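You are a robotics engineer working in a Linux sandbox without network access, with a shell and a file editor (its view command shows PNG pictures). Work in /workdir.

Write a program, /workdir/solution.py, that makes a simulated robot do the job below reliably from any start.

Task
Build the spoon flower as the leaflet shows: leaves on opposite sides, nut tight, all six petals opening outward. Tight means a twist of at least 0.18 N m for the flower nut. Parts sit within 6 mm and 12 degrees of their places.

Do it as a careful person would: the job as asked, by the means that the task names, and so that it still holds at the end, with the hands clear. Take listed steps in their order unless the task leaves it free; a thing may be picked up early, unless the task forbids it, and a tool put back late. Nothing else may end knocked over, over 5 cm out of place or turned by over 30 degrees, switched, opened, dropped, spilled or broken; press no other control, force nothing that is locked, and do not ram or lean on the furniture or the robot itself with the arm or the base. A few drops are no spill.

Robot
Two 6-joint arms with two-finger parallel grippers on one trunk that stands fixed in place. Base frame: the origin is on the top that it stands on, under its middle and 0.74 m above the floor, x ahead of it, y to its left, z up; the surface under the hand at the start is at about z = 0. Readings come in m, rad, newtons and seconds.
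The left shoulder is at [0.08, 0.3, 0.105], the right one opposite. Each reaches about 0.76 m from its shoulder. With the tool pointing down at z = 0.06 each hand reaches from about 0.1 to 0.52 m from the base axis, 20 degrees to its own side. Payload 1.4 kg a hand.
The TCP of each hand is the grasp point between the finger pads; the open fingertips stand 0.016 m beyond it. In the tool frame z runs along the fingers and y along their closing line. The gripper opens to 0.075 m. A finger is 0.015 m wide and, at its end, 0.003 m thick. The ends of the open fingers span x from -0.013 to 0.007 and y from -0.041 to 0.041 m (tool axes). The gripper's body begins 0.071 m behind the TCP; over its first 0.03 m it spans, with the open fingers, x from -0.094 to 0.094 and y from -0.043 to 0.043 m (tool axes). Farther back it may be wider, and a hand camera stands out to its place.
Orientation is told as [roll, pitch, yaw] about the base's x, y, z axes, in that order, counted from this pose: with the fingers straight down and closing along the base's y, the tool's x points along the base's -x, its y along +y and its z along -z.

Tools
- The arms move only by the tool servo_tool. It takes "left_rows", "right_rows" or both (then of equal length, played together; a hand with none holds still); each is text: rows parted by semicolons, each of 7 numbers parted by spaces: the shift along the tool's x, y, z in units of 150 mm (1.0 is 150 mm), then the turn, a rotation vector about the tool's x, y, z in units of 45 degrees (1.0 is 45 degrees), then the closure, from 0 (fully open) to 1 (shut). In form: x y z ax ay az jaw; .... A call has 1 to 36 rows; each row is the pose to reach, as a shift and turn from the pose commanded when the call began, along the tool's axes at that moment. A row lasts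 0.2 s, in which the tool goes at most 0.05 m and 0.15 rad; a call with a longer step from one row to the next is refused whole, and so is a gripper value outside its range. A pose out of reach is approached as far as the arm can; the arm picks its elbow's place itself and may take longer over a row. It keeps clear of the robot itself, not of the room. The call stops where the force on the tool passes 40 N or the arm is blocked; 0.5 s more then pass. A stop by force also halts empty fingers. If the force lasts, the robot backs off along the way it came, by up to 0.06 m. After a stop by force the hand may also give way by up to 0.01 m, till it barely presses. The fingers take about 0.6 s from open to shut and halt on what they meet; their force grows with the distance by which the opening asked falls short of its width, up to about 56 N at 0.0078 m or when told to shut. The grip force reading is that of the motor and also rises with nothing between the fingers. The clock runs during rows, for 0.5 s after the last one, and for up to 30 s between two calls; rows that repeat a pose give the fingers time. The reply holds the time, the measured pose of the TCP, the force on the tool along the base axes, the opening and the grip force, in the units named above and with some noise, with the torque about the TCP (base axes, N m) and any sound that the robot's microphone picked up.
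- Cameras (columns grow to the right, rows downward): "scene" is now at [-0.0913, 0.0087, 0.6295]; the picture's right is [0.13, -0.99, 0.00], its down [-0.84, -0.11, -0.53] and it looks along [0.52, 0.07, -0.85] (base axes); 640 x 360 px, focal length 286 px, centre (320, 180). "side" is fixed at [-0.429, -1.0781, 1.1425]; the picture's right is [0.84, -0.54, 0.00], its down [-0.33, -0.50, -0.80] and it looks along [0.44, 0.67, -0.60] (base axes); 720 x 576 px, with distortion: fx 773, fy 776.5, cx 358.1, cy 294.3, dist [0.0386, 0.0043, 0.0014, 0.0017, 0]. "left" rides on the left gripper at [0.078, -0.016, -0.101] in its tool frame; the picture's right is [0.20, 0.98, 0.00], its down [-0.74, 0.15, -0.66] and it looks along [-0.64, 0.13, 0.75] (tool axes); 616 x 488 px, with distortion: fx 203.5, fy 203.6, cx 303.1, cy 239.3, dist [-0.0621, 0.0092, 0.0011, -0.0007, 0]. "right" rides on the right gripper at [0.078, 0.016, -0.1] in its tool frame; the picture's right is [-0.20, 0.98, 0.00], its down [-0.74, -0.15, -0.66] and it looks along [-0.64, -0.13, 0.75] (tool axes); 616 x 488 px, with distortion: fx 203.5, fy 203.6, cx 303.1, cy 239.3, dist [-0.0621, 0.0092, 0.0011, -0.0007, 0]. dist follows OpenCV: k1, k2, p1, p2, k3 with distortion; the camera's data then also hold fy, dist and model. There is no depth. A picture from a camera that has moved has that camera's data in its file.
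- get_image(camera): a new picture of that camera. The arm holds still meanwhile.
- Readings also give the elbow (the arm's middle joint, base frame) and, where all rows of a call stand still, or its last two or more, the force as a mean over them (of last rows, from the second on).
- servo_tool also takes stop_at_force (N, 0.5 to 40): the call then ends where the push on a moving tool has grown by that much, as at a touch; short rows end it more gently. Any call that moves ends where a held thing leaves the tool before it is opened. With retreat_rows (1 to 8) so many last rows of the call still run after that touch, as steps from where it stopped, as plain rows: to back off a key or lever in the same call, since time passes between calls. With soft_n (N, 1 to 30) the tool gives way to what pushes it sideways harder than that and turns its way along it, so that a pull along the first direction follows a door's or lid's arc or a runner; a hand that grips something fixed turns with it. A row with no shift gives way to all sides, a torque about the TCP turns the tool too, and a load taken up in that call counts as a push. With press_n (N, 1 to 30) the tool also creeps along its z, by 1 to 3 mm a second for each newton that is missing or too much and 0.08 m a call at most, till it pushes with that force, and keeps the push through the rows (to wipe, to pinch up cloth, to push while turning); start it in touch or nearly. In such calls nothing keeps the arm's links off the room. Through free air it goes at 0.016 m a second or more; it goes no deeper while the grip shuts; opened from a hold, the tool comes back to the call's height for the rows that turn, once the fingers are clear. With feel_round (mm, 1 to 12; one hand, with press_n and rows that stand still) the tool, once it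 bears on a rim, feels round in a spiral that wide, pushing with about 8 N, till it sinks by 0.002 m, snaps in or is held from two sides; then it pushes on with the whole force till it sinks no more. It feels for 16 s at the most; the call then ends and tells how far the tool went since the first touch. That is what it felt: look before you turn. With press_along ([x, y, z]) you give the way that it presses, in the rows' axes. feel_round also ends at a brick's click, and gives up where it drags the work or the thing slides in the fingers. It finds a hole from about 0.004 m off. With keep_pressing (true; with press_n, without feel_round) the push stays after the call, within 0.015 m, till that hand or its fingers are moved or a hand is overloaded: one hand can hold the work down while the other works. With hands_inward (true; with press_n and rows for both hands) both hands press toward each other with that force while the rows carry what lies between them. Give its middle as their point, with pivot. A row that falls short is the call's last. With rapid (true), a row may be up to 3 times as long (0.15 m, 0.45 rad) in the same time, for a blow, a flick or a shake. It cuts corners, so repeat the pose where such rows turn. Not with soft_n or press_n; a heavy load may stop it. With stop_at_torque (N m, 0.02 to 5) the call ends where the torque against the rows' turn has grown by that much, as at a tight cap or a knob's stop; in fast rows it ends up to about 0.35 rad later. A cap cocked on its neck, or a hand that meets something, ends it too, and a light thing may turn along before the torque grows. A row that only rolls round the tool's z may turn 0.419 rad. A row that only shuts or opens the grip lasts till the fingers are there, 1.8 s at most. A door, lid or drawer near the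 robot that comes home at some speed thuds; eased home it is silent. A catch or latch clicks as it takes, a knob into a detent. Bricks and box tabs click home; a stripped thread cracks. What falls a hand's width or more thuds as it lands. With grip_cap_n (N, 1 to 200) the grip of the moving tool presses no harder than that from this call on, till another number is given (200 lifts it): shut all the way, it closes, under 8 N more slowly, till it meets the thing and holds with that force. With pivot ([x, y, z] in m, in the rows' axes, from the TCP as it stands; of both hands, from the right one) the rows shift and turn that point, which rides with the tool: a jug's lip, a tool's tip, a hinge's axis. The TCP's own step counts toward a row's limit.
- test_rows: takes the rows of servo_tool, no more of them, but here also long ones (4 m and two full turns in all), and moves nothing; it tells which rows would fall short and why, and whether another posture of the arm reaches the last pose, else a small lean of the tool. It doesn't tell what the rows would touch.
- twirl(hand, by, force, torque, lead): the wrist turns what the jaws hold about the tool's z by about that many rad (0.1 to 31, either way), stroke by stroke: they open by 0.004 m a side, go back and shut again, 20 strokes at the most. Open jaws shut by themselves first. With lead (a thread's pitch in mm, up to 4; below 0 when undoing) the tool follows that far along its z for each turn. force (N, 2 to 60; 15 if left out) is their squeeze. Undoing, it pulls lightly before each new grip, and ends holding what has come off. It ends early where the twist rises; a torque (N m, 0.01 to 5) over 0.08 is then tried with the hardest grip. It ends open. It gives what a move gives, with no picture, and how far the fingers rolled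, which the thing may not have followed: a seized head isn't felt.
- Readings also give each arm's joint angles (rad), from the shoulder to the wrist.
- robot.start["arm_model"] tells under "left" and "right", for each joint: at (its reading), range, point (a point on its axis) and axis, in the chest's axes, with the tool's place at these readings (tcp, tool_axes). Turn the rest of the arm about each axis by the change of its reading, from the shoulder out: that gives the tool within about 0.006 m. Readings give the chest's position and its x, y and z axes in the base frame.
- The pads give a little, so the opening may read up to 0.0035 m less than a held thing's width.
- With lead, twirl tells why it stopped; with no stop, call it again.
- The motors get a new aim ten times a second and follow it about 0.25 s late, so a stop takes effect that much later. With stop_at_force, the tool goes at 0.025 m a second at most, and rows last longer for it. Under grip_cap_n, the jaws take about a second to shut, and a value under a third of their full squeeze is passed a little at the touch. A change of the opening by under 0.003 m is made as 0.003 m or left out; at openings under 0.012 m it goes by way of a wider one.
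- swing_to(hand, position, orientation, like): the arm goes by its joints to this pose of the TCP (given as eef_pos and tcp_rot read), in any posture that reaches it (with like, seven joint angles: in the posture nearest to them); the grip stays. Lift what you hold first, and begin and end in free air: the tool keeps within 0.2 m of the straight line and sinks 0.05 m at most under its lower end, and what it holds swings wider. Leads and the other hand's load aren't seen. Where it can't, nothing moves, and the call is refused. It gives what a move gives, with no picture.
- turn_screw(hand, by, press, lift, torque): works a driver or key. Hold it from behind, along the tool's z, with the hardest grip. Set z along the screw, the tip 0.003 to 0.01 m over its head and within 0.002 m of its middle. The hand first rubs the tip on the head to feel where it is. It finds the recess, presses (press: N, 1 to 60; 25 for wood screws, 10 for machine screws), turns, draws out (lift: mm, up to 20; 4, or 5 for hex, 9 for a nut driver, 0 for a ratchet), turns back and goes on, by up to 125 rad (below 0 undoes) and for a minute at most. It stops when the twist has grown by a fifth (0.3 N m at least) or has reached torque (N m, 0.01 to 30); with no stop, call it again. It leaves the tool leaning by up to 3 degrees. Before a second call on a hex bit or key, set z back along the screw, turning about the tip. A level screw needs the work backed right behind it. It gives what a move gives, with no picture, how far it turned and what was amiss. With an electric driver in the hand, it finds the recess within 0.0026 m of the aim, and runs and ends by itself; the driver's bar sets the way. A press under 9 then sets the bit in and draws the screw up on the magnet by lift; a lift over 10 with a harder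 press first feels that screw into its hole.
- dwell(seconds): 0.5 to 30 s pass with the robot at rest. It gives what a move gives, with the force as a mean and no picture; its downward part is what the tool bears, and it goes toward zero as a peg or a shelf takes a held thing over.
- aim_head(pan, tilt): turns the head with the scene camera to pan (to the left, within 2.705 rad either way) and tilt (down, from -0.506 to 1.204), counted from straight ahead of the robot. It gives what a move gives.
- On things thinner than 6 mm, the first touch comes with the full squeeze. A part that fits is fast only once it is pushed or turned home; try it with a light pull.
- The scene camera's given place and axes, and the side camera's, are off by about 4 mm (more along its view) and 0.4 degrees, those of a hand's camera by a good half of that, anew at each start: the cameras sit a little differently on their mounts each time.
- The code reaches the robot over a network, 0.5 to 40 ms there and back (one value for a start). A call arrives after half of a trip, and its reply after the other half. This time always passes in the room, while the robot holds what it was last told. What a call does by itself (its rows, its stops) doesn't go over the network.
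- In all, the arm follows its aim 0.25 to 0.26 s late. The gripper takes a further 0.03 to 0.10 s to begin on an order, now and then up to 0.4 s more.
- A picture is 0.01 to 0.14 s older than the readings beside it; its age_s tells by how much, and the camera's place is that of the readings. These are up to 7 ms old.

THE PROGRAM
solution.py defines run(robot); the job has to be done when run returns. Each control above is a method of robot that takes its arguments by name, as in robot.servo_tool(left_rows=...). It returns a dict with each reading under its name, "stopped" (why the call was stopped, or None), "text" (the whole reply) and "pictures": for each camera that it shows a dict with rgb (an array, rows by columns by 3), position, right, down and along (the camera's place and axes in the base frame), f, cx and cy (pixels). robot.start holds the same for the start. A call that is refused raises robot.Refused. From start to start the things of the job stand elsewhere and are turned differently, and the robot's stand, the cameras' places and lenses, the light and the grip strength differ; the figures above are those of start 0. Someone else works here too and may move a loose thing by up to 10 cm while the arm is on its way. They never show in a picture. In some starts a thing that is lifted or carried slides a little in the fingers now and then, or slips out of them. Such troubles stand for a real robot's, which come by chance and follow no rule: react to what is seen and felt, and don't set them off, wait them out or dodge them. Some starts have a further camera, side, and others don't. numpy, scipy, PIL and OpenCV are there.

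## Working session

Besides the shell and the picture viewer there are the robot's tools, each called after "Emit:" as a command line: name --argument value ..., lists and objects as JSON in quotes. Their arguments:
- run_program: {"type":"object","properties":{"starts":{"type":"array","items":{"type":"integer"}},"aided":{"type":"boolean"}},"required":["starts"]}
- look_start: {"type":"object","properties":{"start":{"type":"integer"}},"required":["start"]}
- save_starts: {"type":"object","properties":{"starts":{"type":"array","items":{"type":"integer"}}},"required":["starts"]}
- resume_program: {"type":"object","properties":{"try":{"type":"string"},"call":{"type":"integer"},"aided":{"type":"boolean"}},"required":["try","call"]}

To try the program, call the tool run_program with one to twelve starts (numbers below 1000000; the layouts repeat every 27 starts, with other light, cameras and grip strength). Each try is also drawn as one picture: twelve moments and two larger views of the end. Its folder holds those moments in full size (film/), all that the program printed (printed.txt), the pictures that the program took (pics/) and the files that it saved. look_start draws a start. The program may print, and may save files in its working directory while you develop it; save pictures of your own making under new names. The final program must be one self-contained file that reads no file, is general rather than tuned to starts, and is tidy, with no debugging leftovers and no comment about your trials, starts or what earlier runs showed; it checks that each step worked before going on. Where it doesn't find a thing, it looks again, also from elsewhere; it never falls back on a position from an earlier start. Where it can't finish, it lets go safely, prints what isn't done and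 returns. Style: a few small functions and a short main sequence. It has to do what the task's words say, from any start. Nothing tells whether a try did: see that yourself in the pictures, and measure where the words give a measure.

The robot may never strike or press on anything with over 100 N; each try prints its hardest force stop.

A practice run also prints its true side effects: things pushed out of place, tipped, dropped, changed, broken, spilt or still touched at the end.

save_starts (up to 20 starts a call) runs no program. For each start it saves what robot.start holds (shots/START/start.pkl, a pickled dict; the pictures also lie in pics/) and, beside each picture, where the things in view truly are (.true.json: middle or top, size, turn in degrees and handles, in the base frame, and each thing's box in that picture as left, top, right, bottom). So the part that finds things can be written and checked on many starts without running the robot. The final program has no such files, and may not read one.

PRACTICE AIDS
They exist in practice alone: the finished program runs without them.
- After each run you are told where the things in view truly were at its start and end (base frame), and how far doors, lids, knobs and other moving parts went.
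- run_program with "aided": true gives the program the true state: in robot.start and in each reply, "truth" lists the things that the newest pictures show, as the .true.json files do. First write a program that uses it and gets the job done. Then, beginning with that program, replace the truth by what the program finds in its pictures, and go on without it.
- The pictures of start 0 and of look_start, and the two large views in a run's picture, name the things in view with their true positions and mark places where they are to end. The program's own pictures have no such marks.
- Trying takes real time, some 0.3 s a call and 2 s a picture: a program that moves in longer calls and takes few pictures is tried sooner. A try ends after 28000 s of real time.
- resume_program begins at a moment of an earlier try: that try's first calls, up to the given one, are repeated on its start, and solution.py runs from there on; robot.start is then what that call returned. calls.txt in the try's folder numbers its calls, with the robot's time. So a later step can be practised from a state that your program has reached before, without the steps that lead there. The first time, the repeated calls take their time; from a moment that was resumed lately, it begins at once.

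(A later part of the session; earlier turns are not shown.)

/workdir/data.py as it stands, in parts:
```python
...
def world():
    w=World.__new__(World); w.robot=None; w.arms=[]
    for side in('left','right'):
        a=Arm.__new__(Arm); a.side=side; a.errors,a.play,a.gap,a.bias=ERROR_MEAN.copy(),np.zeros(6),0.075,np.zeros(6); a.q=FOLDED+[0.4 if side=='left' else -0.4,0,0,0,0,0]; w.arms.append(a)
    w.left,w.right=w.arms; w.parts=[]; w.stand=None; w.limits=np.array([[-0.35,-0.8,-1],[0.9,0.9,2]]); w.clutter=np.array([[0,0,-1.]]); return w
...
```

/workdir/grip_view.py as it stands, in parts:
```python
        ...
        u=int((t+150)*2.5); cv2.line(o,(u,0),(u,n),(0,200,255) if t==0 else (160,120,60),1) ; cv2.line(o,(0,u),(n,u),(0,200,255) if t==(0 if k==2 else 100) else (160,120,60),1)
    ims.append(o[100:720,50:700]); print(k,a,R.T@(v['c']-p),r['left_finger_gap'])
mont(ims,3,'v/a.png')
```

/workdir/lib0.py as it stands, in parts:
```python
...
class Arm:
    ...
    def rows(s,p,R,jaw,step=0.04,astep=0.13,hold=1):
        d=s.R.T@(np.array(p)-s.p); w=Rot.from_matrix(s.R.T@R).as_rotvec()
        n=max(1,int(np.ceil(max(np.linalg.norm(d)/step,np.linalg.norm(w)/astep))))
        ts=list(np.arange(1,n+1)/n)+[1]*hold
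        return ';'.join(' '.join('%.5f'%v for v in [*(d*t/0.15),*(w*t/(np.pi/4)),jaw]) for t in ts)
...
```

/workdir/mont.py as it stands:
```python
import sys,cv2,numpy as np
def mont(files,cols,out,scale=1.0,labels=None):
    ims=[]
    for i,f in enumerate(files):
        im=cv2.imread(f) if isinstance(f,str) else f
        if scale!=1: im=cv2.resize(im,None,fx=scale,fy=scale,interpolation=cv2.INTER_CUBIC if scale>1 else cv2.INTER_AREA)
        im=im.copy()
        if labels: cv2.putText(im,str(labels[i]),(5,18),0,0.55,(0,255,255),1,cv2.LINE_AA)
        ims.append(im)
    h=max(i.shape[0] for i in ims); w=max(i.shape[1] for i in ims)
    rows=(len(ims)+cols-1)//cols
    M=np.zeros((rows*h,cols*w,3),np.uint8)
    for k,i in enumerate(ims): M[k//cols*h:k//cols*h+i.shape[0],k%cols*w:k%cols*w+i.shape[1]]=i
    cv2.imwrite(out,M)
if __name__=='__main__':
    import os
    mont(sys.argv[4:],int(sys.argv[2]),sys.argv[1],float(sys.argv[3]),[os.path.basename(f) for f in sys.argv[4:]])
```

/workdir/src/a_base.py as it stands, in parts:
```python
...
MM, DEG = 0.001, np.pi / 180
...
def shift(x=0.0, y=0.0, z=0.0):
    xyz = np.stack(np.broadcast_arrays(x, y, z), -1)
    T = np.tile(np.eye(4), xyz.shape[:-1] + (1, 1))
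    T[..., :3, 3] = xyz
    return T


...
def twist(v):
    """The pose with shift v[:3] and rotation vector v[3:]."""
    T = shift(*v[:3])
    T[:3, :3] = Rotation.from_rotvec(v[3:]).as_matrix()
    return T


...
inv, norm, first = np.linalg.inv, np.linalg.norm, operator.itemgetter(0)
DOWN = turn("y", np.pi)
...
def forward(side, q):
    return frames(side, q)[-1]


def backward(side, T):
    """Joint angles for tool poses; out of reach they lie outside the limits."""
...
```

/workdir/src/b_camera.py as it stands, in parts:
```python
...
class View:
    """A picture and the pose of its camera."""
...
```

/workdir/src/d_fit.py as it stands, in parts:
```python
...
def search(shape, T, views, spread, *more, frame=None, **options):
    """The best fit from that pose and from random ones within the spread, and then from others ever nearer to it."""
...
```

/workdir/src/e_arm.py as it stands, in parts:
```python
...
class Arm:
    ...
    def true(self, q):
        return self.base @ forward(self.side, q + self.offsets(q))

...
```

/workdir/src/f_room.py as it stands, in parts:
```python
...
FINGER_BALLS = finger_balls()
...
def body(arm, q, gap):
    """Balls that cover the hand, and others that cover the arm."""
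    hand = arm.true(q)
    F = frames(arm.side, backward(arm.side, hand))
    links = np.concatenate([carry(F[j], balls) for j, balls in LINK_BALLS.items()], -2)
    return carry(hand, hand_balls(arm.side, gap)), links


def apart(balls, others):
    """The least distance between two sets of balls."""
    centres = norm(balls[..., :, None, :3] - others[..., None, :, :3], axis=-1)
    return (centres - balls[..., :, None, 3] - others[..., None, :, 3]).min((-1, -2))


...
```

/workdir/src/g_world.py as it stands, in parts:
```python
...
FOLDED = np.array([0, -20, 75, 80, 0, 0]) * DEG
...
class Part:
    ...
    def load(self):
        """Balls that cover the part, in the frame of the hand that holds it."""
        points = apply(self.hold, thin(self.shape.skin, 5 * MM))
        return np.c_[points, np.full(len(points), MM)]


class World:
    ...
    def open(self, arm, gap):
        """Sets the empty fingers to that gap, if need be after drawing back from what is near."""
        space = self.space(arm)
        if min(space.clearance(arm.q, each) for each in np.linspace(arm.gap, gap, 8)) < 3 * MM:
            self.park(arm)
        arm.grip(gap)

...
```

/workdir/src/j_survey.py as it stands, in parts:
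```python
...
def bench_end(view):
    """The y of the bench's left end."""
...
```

```bash
cd /workdir; cat t16.py t17.py t18.py t19.py data.py mock4.py ed.py; free -m
```

```text
"""replay one measure: t16.py RUN first [n] ; shows the views before and after registration"""
from show import *
f=folder_of(sys.argv[1]); I=[];L=[]
for n0 in map(int,sys.argv[2].split(',')):
    w,v=load_view(f,n0); V=[v]
    for n in range(n0+1,n0+(int(sys.argv[3]) if len(sys.argv)>3 else 3)):
        p,a,b,e,S=pickle.load(open(f'{f}/view{n}.pkl','rb')); arm=getattr(w,a[0]); keep=arm.play,arm.gap; arm.play,arm.gap=a[1:]; V.append(View(dict(p,rgb=cv2.imdecode(p['rgb'],1)),arm,b)); arm.play,arm.gap=keep
    part=w.held(w.left); it=iter(V); w.look=lambda a:next(it); w.follow=lambda *a:0; T0=w.left.pose@part.hold; E=[x.eye.copy() for x in V]
    try: T=measure(w,part,[w.right.pose]*(len(V)-1))
    except Failed as e: print(e); T=w.left.pose@part.hold
    print(n0,untwist(inv(w.stand.T)@T)[:3]/MM,'r',norm((inv(w.stand.T)@T)[:2,3])/MM,'view shifts',[((x.eye-e)/MM).round(1) for x,e in zip(V,E)])
    for k,v in enumerate(V):
        c=T[:3,3]; scr=[(hand_solids(w.left.gap),w.left.pose)]
        I.append(crop(v,c,0.03,400)); L.append(f'{n0+k} {v.arm.side} {norm(v.eye-c):.2f}')
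        I.append(crop(v,c,0.03,400,[(apply(T,outline(part.shape,T,v,scr+[(w.stand.shape.solids,w.stand.T)])[0]),(0,0,255)),(apply(w.stand.T,outline(w.stand.shape,w.stand.T,v,scr+[(part.shape.solids,T)])[0]),(0,255,0))])); L.append('')
mont(I[0::2]+I[1::2],len(I)//2 if len(I)<9 else 3,'/workdir/v/a.png',1,L[0::2]+L[1::2])
"""registration landscape of a view"""
from show import *
f=folder_of(sys.argv[1]); I=[];L=[]
for n in map(int,sys.argv[2].split(',')):
    w,v=load_view(f,n); part=w.held(w.left); T=w.left.pose@part.hold; scr=[(hand_solids(w.left.gap),w.left.pose),(part.shape.solids,T)]; st=w.stand
    c=T[:3,3]; z=unit(c-v.eye); x=unit(np.cross(z,[0,0,1.])); y=np.cross(z,x)
    piece=st.shape.near(apply(inv(st.T),c)[0],0.05); P,N=outline(piece,st.T,v,scr); P=apply(st.T,P)
    G=np.arange(-5,5.1,0.25); M=np.zeros((len(G),len(G)))
    for i,b in enumerate(G):
        for j,a in enumerate(G):
            miss,clear=nearest_edges(v,v.project(P+(a*x+b*y)*MM),N,1.5); M[i,j]=(clear*np.exp(-0.5*(miss/0.6)**2)).mean()
    pk=np.argwhere(M==ndimage.maximum_filter(M,5)); pk=sorted(pk,key=lambda p:-M[tuple(p)])[:4]; print(n,len(P),[(float(G[j]),float(G[i]),round(float(M[i,j]),2)) for i,j in pk])
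    I.append(crop(v,c,0.045,400,[(P,(0,255,0))])); L.append(str(n)); I.append(cv2.resize(cv2.applyColorMap(np.uint8((M*500).clip(0,255)),cv2.COLORMAP_JET),(400,400))); L.append('')
mont(I[0::2]+I[1::2],len(I)//2,'/workdir/v/a.png',1,L[0::2]+L[1::2])
"""registration score variants on measure views"""
from show import *
import re
def grain(v):
    d=np.diff(v.smooth[::2,:,:],2,axis=1)@TONES
    d=(v.smooth[:,2:]-v.smooth[:,:-2])/2; d=(d[2::3,::3]-d[:-2:3,::3])/2**.5
    return np.median(norm(d@TONES,axis=-1))
def old(v,px,N,S):
    out=[]
    for s in S: miss,clear=nearest_edges(v,px+s,N,1.5); out.append((clear*np.exp(-0.5*(miss/0.6)**2)).mean())
    return np.array(out)
def prof(v,px,N,tan,offs=(-1.5,-.5,.5,1.5)):
    Tn=N[:,::-1]*[1,-1]
    return np.mean([sample(v.smooth,px[...,None,:]+t*Tn[:,None]+np.array(offs)[:,None]*N[:,None]) for t in tan],0)
def make(tan,floor,k,peak):
    def f(v,px,N,S):
        strip=prof(v,px[None]+S[:,None],N,tan,(-2,-1,0,1,2)); m=strip.mean((-1,-2)); d=norm((strip[...,2:,:]-strip[...,:-2,:])/2/strip.mean(-2,keepdims=True)@TONES,axis=-1)
        s=d[...,1]; t2=floor**2+(k*v.g/m)**2; met=s**2/(s**2+t2) if peak<2 else s**4/(s**4+t2**2)
        if peak: met=met*np.clip(s/d.max(-1),0,1)**4
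        return met.mean(-1)
    return f
VAR={'old':old,'t0':make((0,),.04,0,1),'t1':make((-1.5,0,1.5),.04,0,1),'n2':make((-1.5,0,1.5),.03,2,1),'n3':make((-1.5,0,1.5),.03,3,1),'n2s':make((-1.5,0,1.5),.03,1.5,2),'n2np':make((-1.5,0,1.5),.04,2,0),'hi':make((-1.5,0,1.5),.08,2,1)}
R={k:[] for k in VAR}
for r in sys.argv[1:]:
    f=folder_of(r); ns=[int(re.search(r' v(\d+)',l)[1]) for l in open(f+'/log.txt') if ' measure' in l and 'FAILED' not in l][::7]
    for n in [m for n in ns for m in(n-1,n-2)]:
        w,v=load_view(f,n); part=w.held(w.left); T=w.left.pose@part.hold; scr=[(hand_solids(w.left.gap),w.left.pose),(part.shape.solids,T)]; st=w.stand; c=T[:3,3]; v.g=grain(v)
        P,N=outline(st.shape.near(apply(inv(st.T),c)[0],0.05),st.T,v,scr); px=v.project(apply(st.T,P)); mm=v.f[0]*MM/norm(c-v.eye)
        if len(P)<5: print(n,'none'); continue
        G=np.arange(-np.ceil(6*mm),np.ceil(6*mm)+.1,0.5); S=np.stack(np.meshgrid(G,G),-1).reshape(-1,2); line=''
        k=slice(None,None,1+len(P)//200)
        for name,fn in VAR.items():
            M=fn(v,px[k],N[k],S); b=M.argmax(); far=norm(S-S[b],axis=1)>max(1.5*mm,2); z=(M[b]-M[far].max())/M.std(); R[name].append((z,M[b],M[far].max(),np.median(M)))
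            if name in('old','n2','hi'): line+=f' {name} {S[b]/mm} {M[b]:.2f} z{z:.1f}'
        print(r[4:],n,v.arm.side[0],part.kind,len(P),line)
for k,x in R.items(): x=np.array(x); print(k,'z pct',np.percentile(x[:,0],[10,25,50]),'best/second/median',np.median(x[:,1:],0))
"""global registration shifts of measure views"""
from show import *
import re
exec(open('/workdir/t18.py').read().split("VAR=")[0].split("import re")[1])
fn=make((-1.5,0,1.5),.08,2,1)
for r in sys.argv[1:]:
    f=folder_of(r); ns=[]; last=None
    for l in open(f+'/log.txt'):
        if '  enter' in l: last=int(re.search(r' v(\d+)',l)[1])
        if '  measure' in l and last is not None: ns+=range(last,int(re.search(r' v(\d+)',l)[1])); last=None
        if 'SURVEY' in l: ns.append(None)
    for n in ns:
        if n is None: print(r,'SURVEY'); continue
        w,v=load_view(f,n); part=w.held(w.left); T=w.left.pose@part.hold; scr=[(hand_solids(w.left.gap),w.left.pose),(part.shape.solids,T)]; st=w.stand; c=T[:3,3]; v.g=grain(v)
        P,N=outline(st.shape.near(apply(inv(st.T),c)[0],0.05),st.T,v,scr); px=v.project(apply(st.T,P)); mm=v.f[0]*MM/norm(c-v.eye)
        if len(P)<5: print(n,'none'); continue
        G=np.arange(-np.ceil(8*mm),np.ceil(8*mm)+.1,1); S=np.stack(np.meshgrid(G,G),-1).reshape(-1,2); k=slice(None,None,1+len(P)//200)
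        M=fn(v,px[k],N[k],S); b=M.argmax(); far=norm(S-S[b],axis=1)>max(1.5*mm,2); p0=v.project(c); seen=register(w,v,c,scr); d=(v.project(c)-p0)/mm
        print(('\n' if v.arm is w.left else '')+f'{n}{v.arm.side[0]} {part.kind[:2]} {norm(S[b])/mm:.1f} z{(M[b]-M[far].max())/M.std():.1f}'+(f' OLD{norm(d-S[b]/mm):.1f}' if norm(d-S[b]/mm)>1 else ''),end=' | ')
"""offline replay of survey records"""
from core import *
import pickle,glob,os,time
NAME={'stem sleeve':'sleeve','spoon leaf':'leaf','petal holder':'holder','centre disc':'disc','flower nut':'nut','spoon petal':'petal'}
def truth_pose(t):
    k=NAME[t['name']]; return k,shift(*t['centre'])@turn('z',t['yaw']*DEG)@turn('y',t['tilt']*DEG)@shift(*-SHAPES[k].middle)
def world():
    w=World.__new__(World); w.robot=None; w.arms=[]
    for side in('left','right'):
        a=Arm.__new__(Arm); a.side=side; a.errors,a.play,a.gap,a.bias=ERROR_MEAN.copy(),np.zeros(6),0.075,np.zeros(6); a.q=FOLDED+[0.4 if side=='left' else -0.4,0,0,0,0,0]; w.arms.append(a)
    w.left,w.right=w.arms; w.parts=[]; w.stand=None; w.limits=np.array([[-0.35,-0.8,-1],[0.9,0.9,2]]); w.clutter=np.array([[0,0,-1.]]); return w
def load(s,cal=True):
    f=sorted(glob.glob(f'/workdir/runs/*_start{s}/survey.pkl'))[-1]; rec,truth,end=pickle.load(open(f,'rb')); w=world(); w.end=end; w.limits[1,1]=end+0.045; V=[]
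    for p,a,b in rec:
        arm=None
        if a: arm=getattr(w,a[0]); arm.play,arm.gap=a[1:]
        V.append(View(dict(p,rgb=cv2.imdecode(p['rgb'],1)),arm,b))
    w.scene=V.pop(0); w.ages=[p.get('age_s') for p,a,b in rec[1:]]
    return w,V,truth
def kind(t): return NAME.get(t['name'],t['name'].replace(' parts','').replace('flower ',''))
def calibrated(s):
    """cached: views calibrated on stand and boards"""
    w,V,truth=load(s); f=f'/tmp/cal{s}.pkl'
    if not os.path.exists(f):
        FLAT=np.array([0.03,0.03,1e-4,1e-4,1e-4,0.2]); Q=Votes(V,w.end); things=[]
        for k in('stand','stem board','petal board'):
            G=[guess(Q,k,0,p,0) for p in Q.peaks(k) if all(norm((p-t.middle)[:2])>0.1 for t in things)]; T,m=max(G,key=lambda g:g[1]); T[2,3]=0
            p=Part(k,T); p.spread=FLAT; things.append(p)
        calibrate(w.arms,V,things,(50,40,30,24,18,12,8,6,4,3,2,2,1.5))
        pickle.dump(([a.errors for a in w.arms],[v.noise for v in V],[(p.kind,p.T) for p in things]),open(f,'wb'))
    E,N,P=pickle.load(open(f,'rb'))
    for a,e in zip(w.arms,E): a.errors=e
    for v,n in zip(V,N): v.noise=n; v.place()
    w.parts=[Part(*p) for p in P]; w.stand=w.parts[0]
    return w,V,truth
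def ortho(V,P,far=0.5):
    S=[]
    for v in V:
        px=v.project(P); im=sample(v.rgb,px).astype(np.float16); im[~v.shows(px)|(norm(P-v.eye,axis=-1)>far)]=np.nan; S.append(im)
    S=np.sort(np.array(S),0); n=(S[...,:1]==S[...,:1]).sum(0); return np.nan_to_num(np.take_along_axis(S,(n//2)[None].clip(max=len(S)-1),0)[0])[...,::-1].astype(np.uint8)
def run(folder,state='survey0',upto=999):
    """world (from a state dump) and views of a run folder"""
    folder=glob.glob(f'/workdir/runs/{folder}*')[0] if not os.path.isdir(f'/workdir/runs/{folder}') else f'/workdir/runs/{folder}'
    w=world(); V=[]; w.built=[]; S=None
    if os.path.exists(f'{folder}/{state}.pkl'):
        S=pickle.load(open(f'{folder}/{state}.pkl','rb')); w.end=S['end']; w.limits[1,1]=w.end+0.045; w.clutter=S['clutter']; w.built=S['built']; w.truth=S['truth']
        w.parts=[Part(k,T,s) for k,T,s,*_ in S['parts']]; w.stand=w.parts[0]
        for a,e in zip(w.arms,S['errors']): a.errors=e
    for n in range(upto):
        f=f'{folder}/view{n}.pkl'
        if not os.path.exists(f): break
        V.append(view(w,f,S is None)); V[-1].n=n
    return w,V
def view(w,f,own=False):
    p,a,b,e=pickle.load(open(f,'rb'))[:4]; arm=None
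    if a:
        arm=getattr(w,a[0]); arm.play,arm.gap=a[1:]
        if own: arm.errors=e
    return View(dict(p,rgb=cv2.imdecode(p['rgb'],1)),arm,b)
def restore(file):
    """offline world from a full state dump"""
    S=pickle.load(open(file,'rb')) if isinstance(file,str) else file; w=world(); w.built={}; w.end=S['end']; w.limits[1,1]=w.end+0.045; w.tight=S['tight']; w.truth=S['truth']
    if S['clutter'] is not None: w.clutter=S['clutter']
    for a,*x in zip(w.arms,S['errors'],S['jaw'],S['bias'],S['play'],S['q'],S['gap']): a.errors,a.jaw,a.bias,a.play,a.q,a.gap=x
    for k,T,s,side,hold,width in S['parts']:
        p=Part(k,T,s); p.arm,p.hold,p.width=side and getattr(w,side),hold,width; w.parts.append(p)
    if w.parts: w.stand=w.parts[0]
    for k,T in S['built'].items(): w.record(k,w.stand.T@T)
    return w
"""full-flow dry run from a survey dump, with perception stubbed: python3 mock4.py 039_start17"""
import sys,runpy,os,time,pickle; sys.path.insert(0,'/workdir')
from mock import Mock
import numpy as np
folder=sys.argv[1]; s=int(folder.split('start')[1]); m=Mock(s); G=runpy.run_path('/workdir/solution.py'); G=G['run'].__globals__
S=pickle.load(open(f'/workdir/runs/{folder}/survey0.pkl','rb')); m.truth=S['truth']
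def survey(w):
    if w.parts: print('second survey'); sys.exit()
    w.clutter=S['clutter']; w.parts=[G['Part'](k,T,s) for k,T,s,*_ in S['parts']]; w.stand=w.parts[0]; w.stand.T=G['shift'](*w.stand.T[:3,3])@G['turn']('z',-np.pi/2)
    for a,e in zip(w.arms,S['errors']): a.errors=e
G['survey']=survey; G['bench_end']=lambda v:S['end']; G['fit']=lambda shape,T,*a,**k:(T,np.full(9,.8))
G['Arm'].press=lambda s,T,p,f:s.send([s.joints(G['shift'](z=-0.004)@T)]*3)
_fs=G['firm_stroke']; G['firm_stroke']=lambda *a:(_fs(*a),0.3)[1]
G['swung']=lambda T,*a:[T]
_st=m.servo_tool
def servo(**k):
    r=_st(**k); w=G['WORLD'][0]
    for a in w.arms:
        if a.jaw==1: m.gap[a.side]=r[a.side+'_finger_gap']=W.get(a.side,0.025)
    if 'stop_at_torque' in k:
        W['n']=W.get('n',0)+1
        if W['n']>4: r['stopped']='torque'
    return r
m.servo_tool=servo; W={}
_c=G['close_on']
def close_on(w,a,p,pose,width): W[a.side]=width; _c(w,a,p,pose,width)
G['close_on']=close_on
import cProfile; t=time.time(); cProfile.runctx('G["run"](m)',globals(),{},'prof'); print('calls',m.calls,'sim',m.t,'real',time.time()-t)
def sub(f,a,b,n=1):
    f=f if '/' in f or f.endswith('.py') else [x for x in __import__('glob').glob('/workdir/src/*.py') if x.split('/')[-1].startswith(f+'_')][0]
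    s=open(f).read(); assert s.count(a)>=1,(f,a); assert n!=1 or s.count(a)==1,(f,a,s.count(a)); open(f,'w').write(s.replace(a,b))
               total        used        free      shared  buff/cache   available
Mem:            3984         361        3328          13         534        3623
Swap:              0           0           0
```

```bash
cd /workdir; cat core.py show.py viz.py; OMP_NUM_THREADS=1 python3 - <<'E'
import pickle,numpy as np,json
np.set_printoptions(precision=2,suppress=True,linewidth=200)
for s in range(27):
    S=pickle.load(open(f'shots/{s}/start.pkl','rb'))
    l,r=np.array(S['left_joint angles']),np.array(S['right_joint angles'])
    print(s,l,np.array(S['left_eef_pos']),r,list(S['pictures']))
E
cat runs/050_start8/log.txt | cut -c1-400
```

```text
import glob
for _f in sorted(glob.glob('/workdir/src/*.py')): exec(compile(open(_f).read(),_f,'exec'))
np.set_printoptions(precision=2,suppress=True,linewidth=200)
"""overlay the world's belief on recorded views: show.py RUN first last [half] [cols]; each view is drawn with the state recorded at the following view"""
from data import *
from viz import crop
from mont import mont
import sys
def load_view(folder,n):
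    p,a,b,e,S=pickle.load(open(f'{folder}/view{n}.pkl','rb')); w=restore(S); arm=a and getattr(w,a[0])
    v=View(dict(p,rgb=cv2.imdecode(p['rgb'],1)),arm,b); v.n=n
    for q in w.parts:
        if q.arm: q.T=q.arm.pose@q.hold
    return w,v
def folder_of(r): return glob.glob(f'/workdir/runs/{r}')[0]
if __name__=='__main__':
    f=folder_of(sys.argv[1]); half=float(sys.argv[4]) if len(sys.argv)>4 else 0.03; I=[];L=[]
    for n in range(int(sys.argv[2]),int(sys.argv[3])+1):
        w,v=load_view(f,n); held=[p for p in w.parts if p.arm]
        c=held[0].middle if held and held[0].kind!='petal' else apply(held[0].T,[0,0,0.02])[0] if held else apply(w.stand.T,[0,0,0.17])[0]
        I.append(crop(v,c,half,300,[(apply(p.T,outline(p.shape,p.T,v)[0]),(0,0,255) if p.arm else (0,255,0)) for p in w.parts if p.arm or p is w.stand])); L.append(f'{n} {v.arm.side} {norm(v.eye-c):.2f}')
    mont(I,int(sys.argv[5]) if len(sys.argv)>5 else 4,'/workdir/v/a.png',1,L)
from core import *
from mont import mont
def crop(v,tgt,half=0.04,size=380,marks=(),gamma=0.8):
    """upright virtual view centred on tgt; marks: list of (points3d,colour)"""
    tgt=np.array(tgt,float); z=unit(tgt-v.eye); dist=norm(tgt-v.eye); x=unit(np.cross(z,[0,0,1.])); y=np.cross(z,x)
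    u=(np.arange(size)-size/2+.5)/(size/2)*half; U,W=np.meshgrid(u,u)
    px=v.project(tgt+U[...,None]*x+W[...,None]*y).astype(np.float32)
    im=cv2.remap(np.ascontiguousarray(v.rgb[:,:,::-1]),px[...,0],px[...,1],cv2.INTER_CUBIC); im=(255*(im/255.)**gamma).astype(np.uint8)
    for P,c in marks:
        d=np.atleast_2d(P)-v.eye; s=dist/(d@z); a=((d@x)*s/half*size/2+size/2-.5); b=((d@y)*s/half*size/2+size/2-.5)
        for i,j in zip(a,b):
            if abs(i)<1e4 and abs(j)<1e4: cv2.circle(im,(int(i*16),int(j*16)),14,c,-1,cv2.LINE_AA,4)
    return im
def over(v,shape,T,half=0.04,size=380,tgt=None,screens=()):
    tgt=apply(T,shape.points.mean(0))[0] if tgt is None else tgt
    return crop(v,tgt,half,size,[(apply(T,outline(shape,T,v,screens)[0]),(0,0,255))])
0 [0.01 0.43 0.   1.33 1.38 1.56 0.01] [0.4  0.29 0.12] [0.01 0.44 0.   1.28 1.42 1.56 0.02] ['scene', 'right', 'left', 'side']
1 [-1.03  0.04  0.    1.82  1.3   1.58 -1.02] [0.16 0.54 0.12] [0.01 0.44 0.   1.29 1.42 1.56 0.01] ['scene', 'right', 'left', 'side']
2 [0.01 0.43 0.   1.32 1.4  1.56 0.01] [0.4  0.29 0.12] [0.01 0.44 0.   1.29 1.42 1.56 0.01] ['scene', 'right', 'left', 'side']
3 [0.01 0.43 0.   1.33 1.38 1.56 0.01] [0.4  0.29 0.12] [0.01 0.44 0.   1.28 1.42 1.56 0.02] ['scene', 'right', 'left', 'side']
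4 [-1.03  0.04  0.    1.82  1.3   1.58 -1.02] [0.16 0.54 0.12] [0.01 0.44 0.   1.29 1.42 1.56 0.02] ['scene', 'right', 'left', 'side']
5 [0.01 0.43 0.   1.31 1.4  1.56 0.02] [0.4  0.29 0.12] [0.01 0.44 0.   1.28 1.42 1.56 0.01] ['scene', 'right', 'left', 'side']
6 [0.01 0.43 0.   1.31 1.41 1.56 0.01] [0.4  0.29 0.12] [ 0.01  0.43  0.    1.29  1.43  1.56 -0.01] ['scene', 'right', 'left', 'side']
7 [0.01 0.43 0.   1.34 1.37 1.56 0.02] [0.4  0.29 0.11] [0.01 0.44 0.   1.29 1.43 1.56 0.01] ['scene', 'right', 'left', 'side']
8 [-0.84  0.07  0.    1.78  1.3   1.57 -0.84] [0.21 0.51 0.12] [0.01 0.44 0.   1.28 1.43 1.56 0.01] ['scene', 'right', 'left', 'side']
9 [0.01 0.43 0.   1.33 1.38 1.56 0.01] [0.4  0.29 0.12] [0.01 0.44 0.   1.29 1.42 1.56 0.02] ['scene', 'right', 'left', 'side']
10 [0.01 0.43 0.   1.33 1.39 1.56 0.01] [0.4  0.29 0.12] [0.01 0.44 0.   1.28 1.43 1.56 0.01] ['scene', 'right', 'left', 'side']
11 [-1.09  0.35  0.    1.43  1.32  1.58 -1.07] [0.19 0.63 0.12] [0.01 0.44 0.   1.29 1.42 1.56 0.01] ['scene', 'right', 'left', 'side']
12 [0.01 0.43 0.   1.33 1.38 1.56 0.01] [0.4  0.29 0.12] [0.01 0.44 0.   1.29 1.42 1.56 0.01] ['scene', 'right', 'left', 'side']
13 [0.01 0.43 0.   1.33 1.38 1.56 0.01] [0.4  0.29 0.12] [0.01 0.44 0.   1.29 1.42 1.56 0.01] ['scene', 'right', 'left', 'side']
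14 [0.01 0.43 0.   1.3  1.41 1.56 0.01] [0.4  0.29 0.13] [0.01 0.44 0.   1.28 1.42 1.56 0.01] ['scene', 'right', 'left', 'side']
15 [0.01 0.43 0.   1.33 1.39 1.56 0.02] [0.4  0.29 0.12] [0.01 0.44 0.   1.29 1.42 1.56 0.01] ['scene', 'right', 'left', 'side']
16 [0.01 0.43 0.   1.36 1.35 1.56 0.02] [0.4  0.29 0.11] [0.01 0.44 0.   1.28 1.42 1.56 0.02] ['scene', 'right', 'left', 'side']
17 [0.01 0.43 0.   1.32 1.39 1.56 0.02] [0.4  0.29 0.12] [0.01 0.44 0.   1.28 1.42 1.56 0.01] ['scene', 'right', 'left', 'side']
18 [0.01 0.43 0.   1.29 1.42 1.56 0.01] [0.4  0.29 0.13] [ 0.01  0.44  0.    1.28  1.44  1.56 -0.01] ['scene', 'right', 'left', 'side']
19 [0.01 0.43 0.   1.32 1.4  1.56 0.01] [0.4  0.29 0.12] [0.01 0.44 0.   1.28 1.42 1.56 0.01] ['scene', 'right', 'left', 'side']
20 [0.01 0.43 0.   1.36 1.36 1.56 0.01] [0.4  0.29 0.11] [0.01 0.44 0.   1.28 1.42 1.56 0.01] ['scene', 'right', 'left', 'side']
21 [-1.09  0.39  0.    1.41  1.34  1.58 -1.07] [0.19 0.63 0.11] [0.01 0.44 0.   1.28 1.43 1.56 0.02] ['scene', 'right', 'left', 'side']
22 [-1.42  0.34  0.    1.48  1.31  1.57 -1.41] [0.07 0.66 0.11] [0.01 0.44 0.   1.28 1.43 1.56 0.01] ['scene', 'right', 'left', 'side']
23 [0.01 0.43 0.   1.32 1.4  1.56 0.02] [0.4  0.29 0.12] [0.01 0.44 0.   1.29 1.42 1.56 0.01] ['scene', 'right', 'left', 'side']
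24 [0.01 0.43 0.   1.32 1.39 1.56 0.01] [0.4  0.29 0.12] [0.01 0.44 0.   1.28 1.43 1.56 0.01] ['scene', 'right', 'left', 'side']
25 [0.01 0.43 0.   1.33 1.38 1.56 0.01] [0.4  0.29 0.12] [0.01 0.44 0.   1.29 1.42 1.56 0.01] ['scene', 'right', 'left', 'side']
26 [0.01 0.43 0.   1.35 1.36 1.56 0.01] [0.4  0.29 0.11] [0.01 0.44 0.   1.29 1.42 1.56 0.02] ['scene', 'right', 'left', 'side']
    2 c3 v0 STOP servo_tool stopped in row 9 (left hand): the force on the tool passed its limit at 40 N (the readings are from after the stop); the commanded pose is now the measured one {'left_contact_force': [-0.4, -0.6, 2.2], 'left_wrist_torque': [0.2, -0.06, -0.01], 'left_finger_force': 0.1, 'right_contact_force': [-0.6, 0.3, -0.4], 'right_wrist_torque': [0.01, 0.0, -0.02], 'right_finger_forc
    2 c4 v0 Traceback (most recent call last):
  File "solution.py", line 2094, in run
    try: _run(robot)
         ~~~~^^^^^^^
  File "solution.py", line 1942, in run
    wake(world)
    ~~~~^^^^^^^
  File "solution.py", line 1206, in wake
    arm.travel(FOLDED + [arm.q[0], 0, 0, 0, 0, 0])
    ~~~~~~~~~~^^^^^^^^^^^^^^^^^^^^^^^^^^^^^^^^^^^^
  File "solution.py", line 617, in travel
    self.send(self.q + np.outer(np.r_[share, 1, 1], goal - self.q) + lead, rapid=True)
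    ~~~~~~~~~^^^^^^^^^^^^^^^^^^^^^^^^^^^^^^^^^^^^^^^^^^^^^^^^^^^^^^^^^^^^^^^^^^^^^^^^^
  File "solution.py", line 2065, in _shook
    _send(s,path,**k)
    ~~~~~^^^^^^^^^^^^
  File "solution.py", line 601, in send
    raise Failed(f"the {self.side} arm stopped: {reason}")
<run_path>.Failed: the left arm stopped: stopped in row 9 (left hand): the force on the tool passed its limit at 40 N (the readings are from after the stop); the commanded pose is now the measured one

    2 c4 v0 END [] False cpu 1
```

View /workdir/start0/pics/000_side.png

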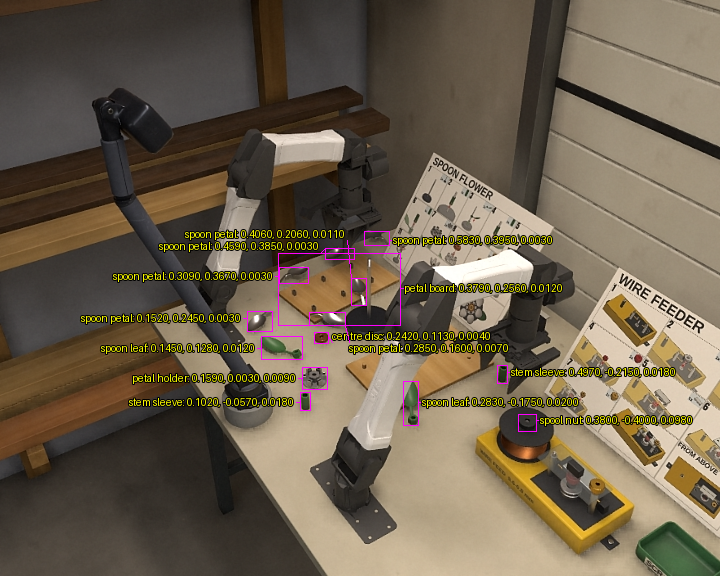

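```bash
cd /workdir; cat > t20.py <<'E'
from data import *
import json
w=world(); a=w.left
for s in (1,4,8,11,21,22,0):
    S=pickle.load(open(f'shots/{s}/start.pkl','rb')); T=shift(*S['left_eef_pos']); T[:3,:3]=Rotation.from_euler('xyz',S['left_tcp_rot']).as_matrix(); q=backward('left',T@DOWN)
    tr=json.load(open(f'shots/{s}/pics/000_scene.true.json')); tr=tr if isinstance(tr,list) else tr['things']
    st=[t for t in tr if t['name']=='flower stand']
    if not st:
        tr=json.load(open(f'shots/{s}/pics/000_side.true.json')); st=[t for t in tr if t['name']=='flower stand']
    c=np.array(st[0]['centre']); end=c[1]+0.305
    stem=np.c_[np.linspace([c[0],c[1],0],[c[0],c[1],0.189],40),np.full(40,.005)]
    tuck=np.r_[q[0],-15*DEG,107*DEG,85*DEG,q[4:]]
    for name,way in ('old',[q,FOLDED+[q[0],0,0,0,0,0]]),('new',[q,tuck,FOLDED+[min(q[0],0.4),0,0,0,0,0]]):
        out=[]
        for p,r in zip(way,way[1:]):
            Q=np.linspace(p,r,30); B=np.concatenate(body(a,Q,0.075),1)
            H=body(a,Q,0.075)[0]
            out.append((round((end-(B[...,1]+B[...,3]).max())/MM),round(apart(B,stem).min()/MM),round((H[...,2]-H[...,3]).min()/MM)))
        print(s,name,'end',round(end,3),'stand',c[:2],out,forward('left',way[1])[:3,3])
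E
OMP_NUM_THREADS=1 python3 t20.py
```

```text
Traceback (most recent call last):
  File "/workdir/t20.py", line 9, in <module>
    tr=json.load(open(f'shots/{s}/pics/000_side.true.json')); st=[t for t in tr if t['name']=='flower stand']
                                                                                   ~^^^^^^^^
TypeError: string indices must be integers, not 'str'
```

```bash
cd /workdir; python3 -c "
import json; d=json.load(open('shots/1/pics/000_side.true.json')); print(type(d), list(d)[:5])"; sed -i "s/tr=json.load(open(f'shots\/{s}\/pics\/000_side.true.json')); st/tr=json.load(open(f'shots\/{s}\/pics\/000_side.true.json'))['things']; st/" t20.py; OMP_NUM_THREADS=1 python3 t20.py
```

```text
<class 'dict'> ['time_s', 'things']Traceback (most recent call last):
  File "/workdir/t20.py", line 10, in <module>
    c=np.array(st[0]['centre']); end=c[1]+0.305
               ~~^^^
IndexError: list index out of range
```

```bash
cd /workdir; cat truth.py; python3 - <<'E'
import json,glob
for s in range(27):
    out={}
    for f in glob.glob(f'shots/{s}/pics/*.true.json'):
        for t in json.load(open(f))['things']:
            if t['name'] in('flower stand','petal board'): out[t['name']]=t['centre']
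    print(s,out)
E
```

```text
import json,glob,sys
def things(s):
    T={}
    for f in sorted(glob.glob(f'/workdir/shots/{s}/pics/*.true.json')):
        for t in json.load(open(f))['things']:
            T[(t['name'],tuple(t['centre']))]=t
    return sorted(T.values(),key=lambda t:t['name'])
if __name__=='__main__':
  for s in sys.argv[1:]:
    print('--',s)
    for t in things(s):
        print('  %-13s'%t['name'],t['centre'],'yaw',t['yaw'],'tilt',t['tilt'],{k:v for k,v in t.items() if k not in('name','centre','yaw','tilt','box','size','foot_top_z')} or '')
0 {'petal board': [0.379, 0.256, 0.012]}
1 {}
2 {}
3 {'petal board': [0.37, 0.28, 0.012]}
4 {}
5 {'petal board': [0.335, 0.232, 0.012]}
6 {'petal board': [0.325, 0.213, 0.012]}
7 {}
8 {}
9 {'petal board': [0.37, 0.28, 0.012]}
10 {'petal board': [0.355, 0.287, 0.012]}
11 {}
12 {'petal board': [0.32, 0.28, 0.012]}
13 {'petal board': [0.37, 0.28, 0.012]}
14 {'petal board': [0.325, 0.248, 0.012]}
15 {'petal board': [0.366, 0.259, 0.012]}
16 {'petal board': [0.378, 0.233, 0.012]}
17 {'petal board': [0.363, 0.231, 0.012]}
18 {}
19 {'petal board': [0.37, 0.23, 0.012]}
20 {}
21 {}
22 {}
23 {'petal board': [0.374, 0.289, 0.012]}
24 {'petal board': [0.32, 0.23, 0.012]}
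25 {'petal board': [0.37, 0.28, 0.012]}
26 {}
```

```bash
cd /workdir; cat > t20.py <<'E'
from data import *
import json
w=world(); a=w.left
for s in range(27):
    S=pickle.load(open(f'shots/{s}/start.pkl','rb')); T=shift(*S['left_eef_pos']); T[:3,:3]=Rotation.from_euler('xyz',S['left_tcp_rot']).as_matrix(); q=backward('left',T@DOWN)
    end=bench_end(View(S['pictures']['scene'],None,np.array([[0,0,-9,0.01]])))
    if abs(q[0])<0.3: print(s,round(end,3),end=' | '); continue
    c=[0.31,end-0.305]
    stem=np.c_[np.linspace([c[0],c[1],0],[c[0],c[1],0.189],40),np.full(40,.005)]
    tuck=np.r_[q[0],-15*DEG,107*DEG,85*DEG,q[4:]]
    for name,way in ('old',[q,FOLDED+[q[0],0,0,0,0,0]]),('new',[q,tuck,FOLDED+[min(q[0],0.4),0,0,0,0,0]]):
        out=[]
        for p,r in zip(way,way[1:]):
            Q=np.linspace(p,r,30); B=np.concatenate(body(a,Q,0.075),1)
            H=body(a,Q,0.075)[0]
            out.append((round((end-(B[...,1]+B[...,3]).max())/MM),round(apart(B,stem).min()/MM),round((H[...,2]-H[...,3]).min()/MM)))
        print('\n',s,name,'end',round(end,3),'q',q/DEG,out,forward('left',way[1])[:3,3],end='')
    print()
E
OMP_NUM_THREADS=1 python3 t20.py
```

```text
0 0.412 | 
 1 old end 0.6 q [ 58.93   2.02 104.27  74.57  -0.62  58.29] [(-31, 193, 99)] [0.18 0.5  0.34]
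 1 new end 0.6 q [ 58.93   2.02 104.27  74.57  -0.62  58.29] [(-31, 172, 99), (35, 133, 151)] [0.12 0.48 0.17]
2 0.604 | 3 0.408 | 
 4 old end 0.6 q [ 58.83   1.99 104.36  74.38  -0.63  58.19] [(-31, 193, 99)] [0.18 0.5  0.34]
 4 new end 0.6 q [ 58.83   1.99 104.36  74.38  -0.63  58.19] [(-31, 171, 99), (35, 133, 151)] [0.12 0.48 0.17]
5 0.356 | 6 0.356 | 7 0.82 | 
 8 old end 0.508 q [ 48.37   4.21 102.2   74.73   0.1   48.36] [(-92, 214, 98)] [0.22 0.48 0.34]
 8 new end 0.508 q [ 48.37   4.21 102.2   74.73   0.1   48.36] [(-92, 213, 98), (-27, 198, 151)] [0.16 0.46 0.17]
9 0.56 | 10 0.412 | 
 11 old end 0.704 q [62.18 20.24 82.03 75.62 -0.69 61.5 ] [(-14, 172, 99)] [0.17 0.51 0.34]
 11 new end 0.704 q [62.18 20.24 82.03 75.62 -0.69 61.5 ] [(-14, 117, 99), (131, 84, 151)] [0.11 0.49 0.17]
12 0.408 | 13 0.404 | 14 0.36 | 15 0.504 | 16 0.356 | 17 0.356 | 18 0.508 | 19 0.36 | 20 0.504 | 
 21 old end 0.708 q [62.34 22.06 80.87 76.66 -0.55 61.31] [(-15, 170, 94)] [0.17 0.51 0.34]
 21 new end 0.708 q [62.34 22.06 80.87 76.66 -0.55 61.31] [(-15, 116, 94), (135, 83, 151)] [0.11 0.49 0.17]

 22 old end 0.804 q [81.45 19.68 84.55 75.24  0.03 80.65] [(45, 175, 90)] [0.09 0.53 0.34]
 22 new end 0.804 q [81.45 19.68 84.55 75.24  0.03 80.65] [(45, 154, 90), (203, 110, 150)] [0.05 0.51 0.17]
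23 0.5 | 24 0.356 | 25 0.412 | 26 0.6 | 
```

```bash
cd /workdir; grep -h STOP runs/04*/log.txt runs/050*/log.txt | grep -v "force on the tool\|torque against" | cut -c1-900; ls runs/050*/stop*
```

```text
  237 c160 v45 STOP servo_tool stopped in row 2 (left hand): the held thing left the tool; the commanded pose is now the measured one {'left_contact_force': [-2.2, 1.6, -2.8], 'left_mean force': [-2.17, 1.58, -0.59], 'left_wrist_torque': [-0.26, 0.01, -0.02], 'left_finger_force': 4.6, 'right_contact_force': [0.1, -0.3, 0.9], 'right_mean force': [-0.03, -0.23, 0.87], 'right_wrist_torque': [-0.07, 0.01, 0.01], 'right_finger_force': 0.0} [array([-10.71,   0.06, 103.62,  58.27, -25.49,  -8.67]), array([ 61.85,  12.49, 109.14,  18.29,  13.38, -91.23])]
  664 c843 v56 STOP servo_tool stopped in row 4 (left hand): the torque grew by the amount asked; the commanded pose is now the measured one {'left_contact_force': [-0.6, 1.3, 0.7], 'left_wrist_torque': [0.0, 0.02, -0.13], 'left_finger_force': 16.4, 'right_contact_force': [0.0, 0.4, -0.3], 'right_wrist_torque': [-0.01, 0.02, 0.0], 'right_finger_force': 0.2} [array([-39.36,   9.81,  75.7 ,  73.67, -20.06, -43.52]), array([-24.04, -19.77,  76.19,  78.78,   0.92,   1.04])]
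  674 c850 v56 STOP servo_tool stopped in row 16 (left hand): the torque grew by the amount asked; the commanded pose is now the measured one {'left_contact_force': [-0.6, 1.3, -0.1], 'left_wrist_torque': [-0.16, -0.01, 0.01], 'left_finger_force': 36.7, 'right_contact_force': [0.3, -0.5, 0.0], 'right_wrist_torque': [0.0, 0.0, -0.01], 'right_finger_force': 0.0} [array([-39.29,   9.99,  75.15,  74.01, -20.2 , -43.44]), array([-24.04, -19.77,  76.19,  78.78,   0.92,   1.04])]
   18 c27 v1 STOP servo_tool None {'left_contact_force': [-0.5, 0.3, -0.4], 'left_wrist_torque': [0.01, 0.05, -0.02], 'left_finger_force': 0.1, 'right_contact_force': [1.6, -6.9, 11.5], 'right_wrist_torque': [-0.13, 0.19, 0.06], 'right_finger_force': 0.0, 'right hand out of reach, approached as far as the arm can': "row 2 (row 2: the arm would meet the robot's body; short by 0.003 m and 0.087 rad)"} [array([  9.08, -20.09,  75.42,  79.46,  -0.16,  -0.67]), array([ 41.44, -19.25, 154.01,  11.63, -32.36,  13.87])]
  172 c1105 v28 STOP servo_tool None {'left_contact_force': [-1.8, 0.9, 5.5], 'left_wrist_torque': [0.17, 0.54, -0.05], 'left_finger_force': 56.5, 'left hand out of reach, approached as far as the arm can': 'row 10 (row 10: joint 4 at its end (1 is at the shoulder); short by 0.029 m and 0.14 rad)', 'right_contact_force': [-4.4, -3.1, -2.0], 'right_wrist_torque': [0.03, -0.04, 0.03], 'right_finger_force': 0.0} [array([-35.35, -21.59, 147.79, -40.99,  -0.98,   3.99]), array([ 31.46,  27.6 ,  84.22,  22.64, -41.22,  31.1 ])]
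 1634 c1174 v217 STOP servo_tool stopped in row 7 (left hand): the torque grew by the amount asked; the commanded pose is now the measured one {'left_contact_force': [0.2, 0.9, 0.7], 'left_wrist_torque': [0.01, -0.03, -0.19], 'left_finger_force': 16.4, 'right_contact_force': [-0.9, 0.2, 0.3], 'right_wrist_torque': [0.02, -0.01, -0.01], 'right_finger_force': 0.1} [array([-40.34,  10.64,  74.37,  75.3 , -23.68, -47.23]), array([-25.25, -21.52,  76.03,  79.48,  -0.37,  -0.46])]
 1709 c1237 v226 STOP servo_tool None {'left_contact_force': [-0.8, 0.6, -4.0], 'left_wrist_torque': [-0.05, -0.11, 0.0], 'left_finger_force': 56.8, 'left hand out of reach, approached as far as the arm can': 'row 6 (row 6: the arm would meet the other arm; short by 0.014 m and 0.017 rad)', 'right_contact_force': [0.0, -0.5, 0.7], 'right_wrist_torque': [-0.03, 0.01, 0.03], 'right_finger_force': 0.0} [array([-83.56,  17.59,  98.  ,  27.83, -36.57,   1.95]), array([ 21.96,  18.35, 104.75,  77.24,  -5.69, 106.71])]
  456 c260 v76 STOP servo_tool None {'left_contact_force': [-1.7, -2.7, 3.4], 'left_wrist_torque': [0.03, -0.08, -0.02], 'left_finger_force': 0.0, 'left hand out of reach, approached as far as the arm can': 'row 13 (row 13: the arm would meet the other arm; short by 0.01 m and 0.035 rad)', 'right_contact_force': [0.6, -0.1, 0.6], 'right_wrist_torque': [-0.03, 0.0, 0.07], 'right_finger_force': 0.0} [array([-99.98,  -1.73,  35.75,  83.02, -19.24, -65.91]), array([ 65.81,  52.58,  60.12,  -8.38, -53.95,  84.31])]
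  458 c262 v76 STOP servo_tool None {'left_contact_force': [-0.9, -2.5, 3.5], 'left_wrist_torque': [0.08, -0.1, -0.06], 'left_finger_force': 0.0, 'right_contact_force': [-0.6, -0.4, 0.7], 'right_wrist_torque': [-0.02, -0.02, 0.03], 'right_finger_force': 0.1, 'right hand out of reach, approached as far as the arm can': 'row 1 (row 1: the arm would meet the other arm; short by 0.014 m and 0.035 rad)'} [array([-86.73, -13.31,  90.27,  79.2 ,   1.51, -69.25]), array([ 65.81,  52.58,  60.12,  -8.38, -53.95,  84.31])]
 2197 c1483 v284 STOP servo_tool stopped in row 7 (left hand): the torque grew by the amount asked; the commanded pose is now the measured one {'left_contact_force': [-0.6, 0.2, 0.6], 'left_wrist_torque': [0.01, -0.04, -0.17], 'left_finger_force': 17.2, 'right_contact_force': [0.2, 0.5, -0.2], 'right_wrist_torque': [0.03, 0.04, -0.02], 'right_finger_force': 0.1} [array([-39.12,  10.01,  75.07,  73.89, -20.19, -43.58]), array([-25.29, -20.25,  74.53,  80.63,  -0.31,  -0.14])]
 2457 c1653 v312 STOP servo_tool None {'left_contact_force': [-2.0, 3.4, -1.9], 'left_wrist_torque': [0.04, -0.04, 0.0], 'left_finger_force': 57.7, 'left hand out of reach, approached as far as the arm can': 'row 1 (row 1: the arm would meet the other arm; short by 0.007 m and 0.035 rad)', 'right_contact_force': [-1.2, -0.2, -2.3], 'right_wrist_torque': [0.07, 0.03, -0.01], 'right_finger_force': 0.0} [array([-48.37,   9.78,  81.04,  68.28, -60.15, -64.25]), array([  38.88,    3.72,   99.67,   56.52,  -35.64, -106.54])]
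 1324 c967 v135 STOP servo_tool stopped in row 7 (left hand): the torque grew by the amount asked; the commanded pose is now the measured one {'left_contact_force': [0.7, 0.6, 1.1], 'left_wrist_torque': [0.04, 0.01, -0.13], 'left_finger_force': 16.8, 'right_contact_force': [0.5, -0.4, 0.7], 'right_wrist_torque': [0.01, 0.0, 0.03], 'right_finger_force': 0.2} [array([-39.74,   9.94,  74.99,  74.62, -22.36, -48.15]), array([-25.01, -20.43,  75.16,  80.35,  -0.13,  -0.02])]
runs/050_start13/stop1174.pkl
runs/050_start13/stop1237.pkl
runs/050_start25/stop1483.pkl
runs/050_start25/stop1653.pkl
runs/050_start25/stop260.pkl
runs/050_start25/stop262.pkl
runs/050_start8/stop3.pkl
runs/050_start9/stop967.pkl
```

```bash
cd /workdir; cat > t21.py <<'E'
from data import *
import re,sys
w=world()
for a in w.arms: a.errors=np.zeros_like(a.errors)
def pose(r,side):
    T=shift(*r[side+'_eef_pos']); T[:3,:3]=Rotation.from_euler('xyz',r[side+'_tcp_rot']).as_matrix(); return backward(side,T@DOWN)
names=['finger']*(2*len(FINGER_BALLS))+['palm']*12+['wrist']*2+['stick']*4+['lens']+['upper']*5+['elbow']*2+['fore']*5+['j4']*2+['j5']*2
for f in sorted(glob.glob('runs/05*/stop*.pkl')):
    a,r,cmd=pickle.load(open(f,'rb')); key=[k for k in r if 'reach' in k]
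    if not key or 'other arm' not in r[key[0]]: continue
    side=key[0].split()[0]; row=int(re.search(r'row (\d+)',r[key[0]])[1]); rows=np.array([x.split() for x in a[side+'_rows'].split(';')],float)
    k=0 if side=='left' else 1; me,ot=w.arms[k],w.arms[1-k]; qo=pose(r,ot.side)
    B=np.concatenate(body(ot,qo,r[ot.side+'_finger_gap']))
    print(f,side,r[key[0]],len(rows),'gaps',r['left_finger_gap'],r['right_finger_gap'])
    for lab,q in [('got',pose(r,side))]+[(f'row{i+1}',backward(side,cmd[k]@twist(rows[i,:6]*np.repeat([0.15,np.pi/4],3)))) for i in range(max(0,row-2),min(row+1,len(rows)))]:
        A=np.concatenate(body(me,q,r[side+'_finger_gap'])); D=norm(A[:,None,:3]-B[None,:,:3],axis=-1)-A[:,None,3]-B[None,:,3]
        best={}
        for i,j in zip(*np.unravel_index(np.argsort(D.ravel())[:400],D.shape)): best.setdefault((names[i],names[j]),round(D[i,j]/MM))
        print('  ',lab,list(best.items())[:5])
E
OMP_NUM_THREADS=1 python3 t21.py
```

```text
runs/050_start13/stop1237.pkl left row 6 (row 6: the arm would meet the other arm; short by 0.014 m and 0.017 rad) 10 gaps 0.0342 0.0303
   got [(('finger', 'palm'), 27), (('j5', 'elbow'), 28), (('palm', 'fore'), 47), (('j5', 'upper'), 47), (('j5', 'fore'), 49)]
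   row5 [(('j5', 'elbow'), 30), (('finger', 'palm'), 35), (('palm', 'fore'), 43), (('palm', 'elbow'), 47), (('palm', 'upper'), 49)]
   row6 [(('palm', 'fore'), 36), (('j5', 'elbow'), 37), (('finger', 'palm'), 42), (('palm', 'elbow'), 43), (('j5', 'fore'), 45)]
   row7 [(('palm', 'fore'), 30), (('palm', 'elbow'), 43), (('j5', 'fore'), 45), (('finger', 'palm'), 46), (('finger', 'fore'), 47)]
runs/050_start25/stop1653.pkl left row 1 (row 1: the arm would meet the other arm; short by 0.007 m and 0.035 rad) 12 gaps 0.034 0.0416
   got [(('lens', 'finger'), 8), (('j5', 'j5'), 22), (('stick', 'finger'), 33), (('lens', 'palm'), 33), (('stick', 'palm'), 36)]
   row1 [(('lens', 'finger'), 13), (('j5', 'j5'), 15), (('j4', 'palm'), 35), (('stick', 'finger'), 35), (('lens', 'palm'), 39)]
   row2 [(('lens', 'finger'), 3), (('lens', 'palm'), 27), (('stick', 'finger'), 29), (('stick', 'palm'), 32), (('j5', 'j5'), 33)]
runs/050_start25/stop260.pkl left row 13 (row 13: the arm would meet the other arm; short by 0.01 m and 0.035 rad) 17 gaps 0.0749 0.0749
   got [(('palm', 'fore'), 43), (('upper', 'finger'), 54), (('finger', 'elbow'), 63), (('finger', 'fore'), 64), (('palm', 'elbow'), 71)]
   row12 [(('palm', 'fore'), 52), (('upper', 'finger'), 54), (('finger', 'fore'), 68), (('finger', 'elbow'), 69), (('palm', 'elbow'), 80)]
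   row13 [(('palm', 'fore'), 40), (('upper', 'finger'), 54), (('finger', 'elbow'), 61), (('finger', 'fore'), 62), (('palm', 'elbow'), 68)]
   row14 [(('palm', 'fore'), 34), (('upper', 'finger'), 53), (('finger', 'elbow'), 57), (('finger', 'fore'), 60), (('palm', 'elbow'), 62)]
runs/050_start25/stop262.pkl right row 1 (row 1: the arm would meet the other arm; short by 0.014 m and 0.035 rad) 20 gaps 0.0749 0.0749
   got [(('fore', 'palm'), 44), (('finger', 'upper'), 55), (('elbow', 'finger'), 64), (('fore', 'finger'), 65), (('elbow', 'palm'), 72)]
   row1 [(('fore', 'palm'), 44), (('finger', 'upper'), 60), (('elbow', 'finger'), 65), (('fore', 'finger'), 65), (('elbow', 'palm'), 72)]
   row2 [(('fore', 'palm'), 46), (('elbow', 'finger'), 67), (('fore', 'finger'), 68), (('elbow', 'palm'), 73), (('finger', 'upper'), 74)]
```

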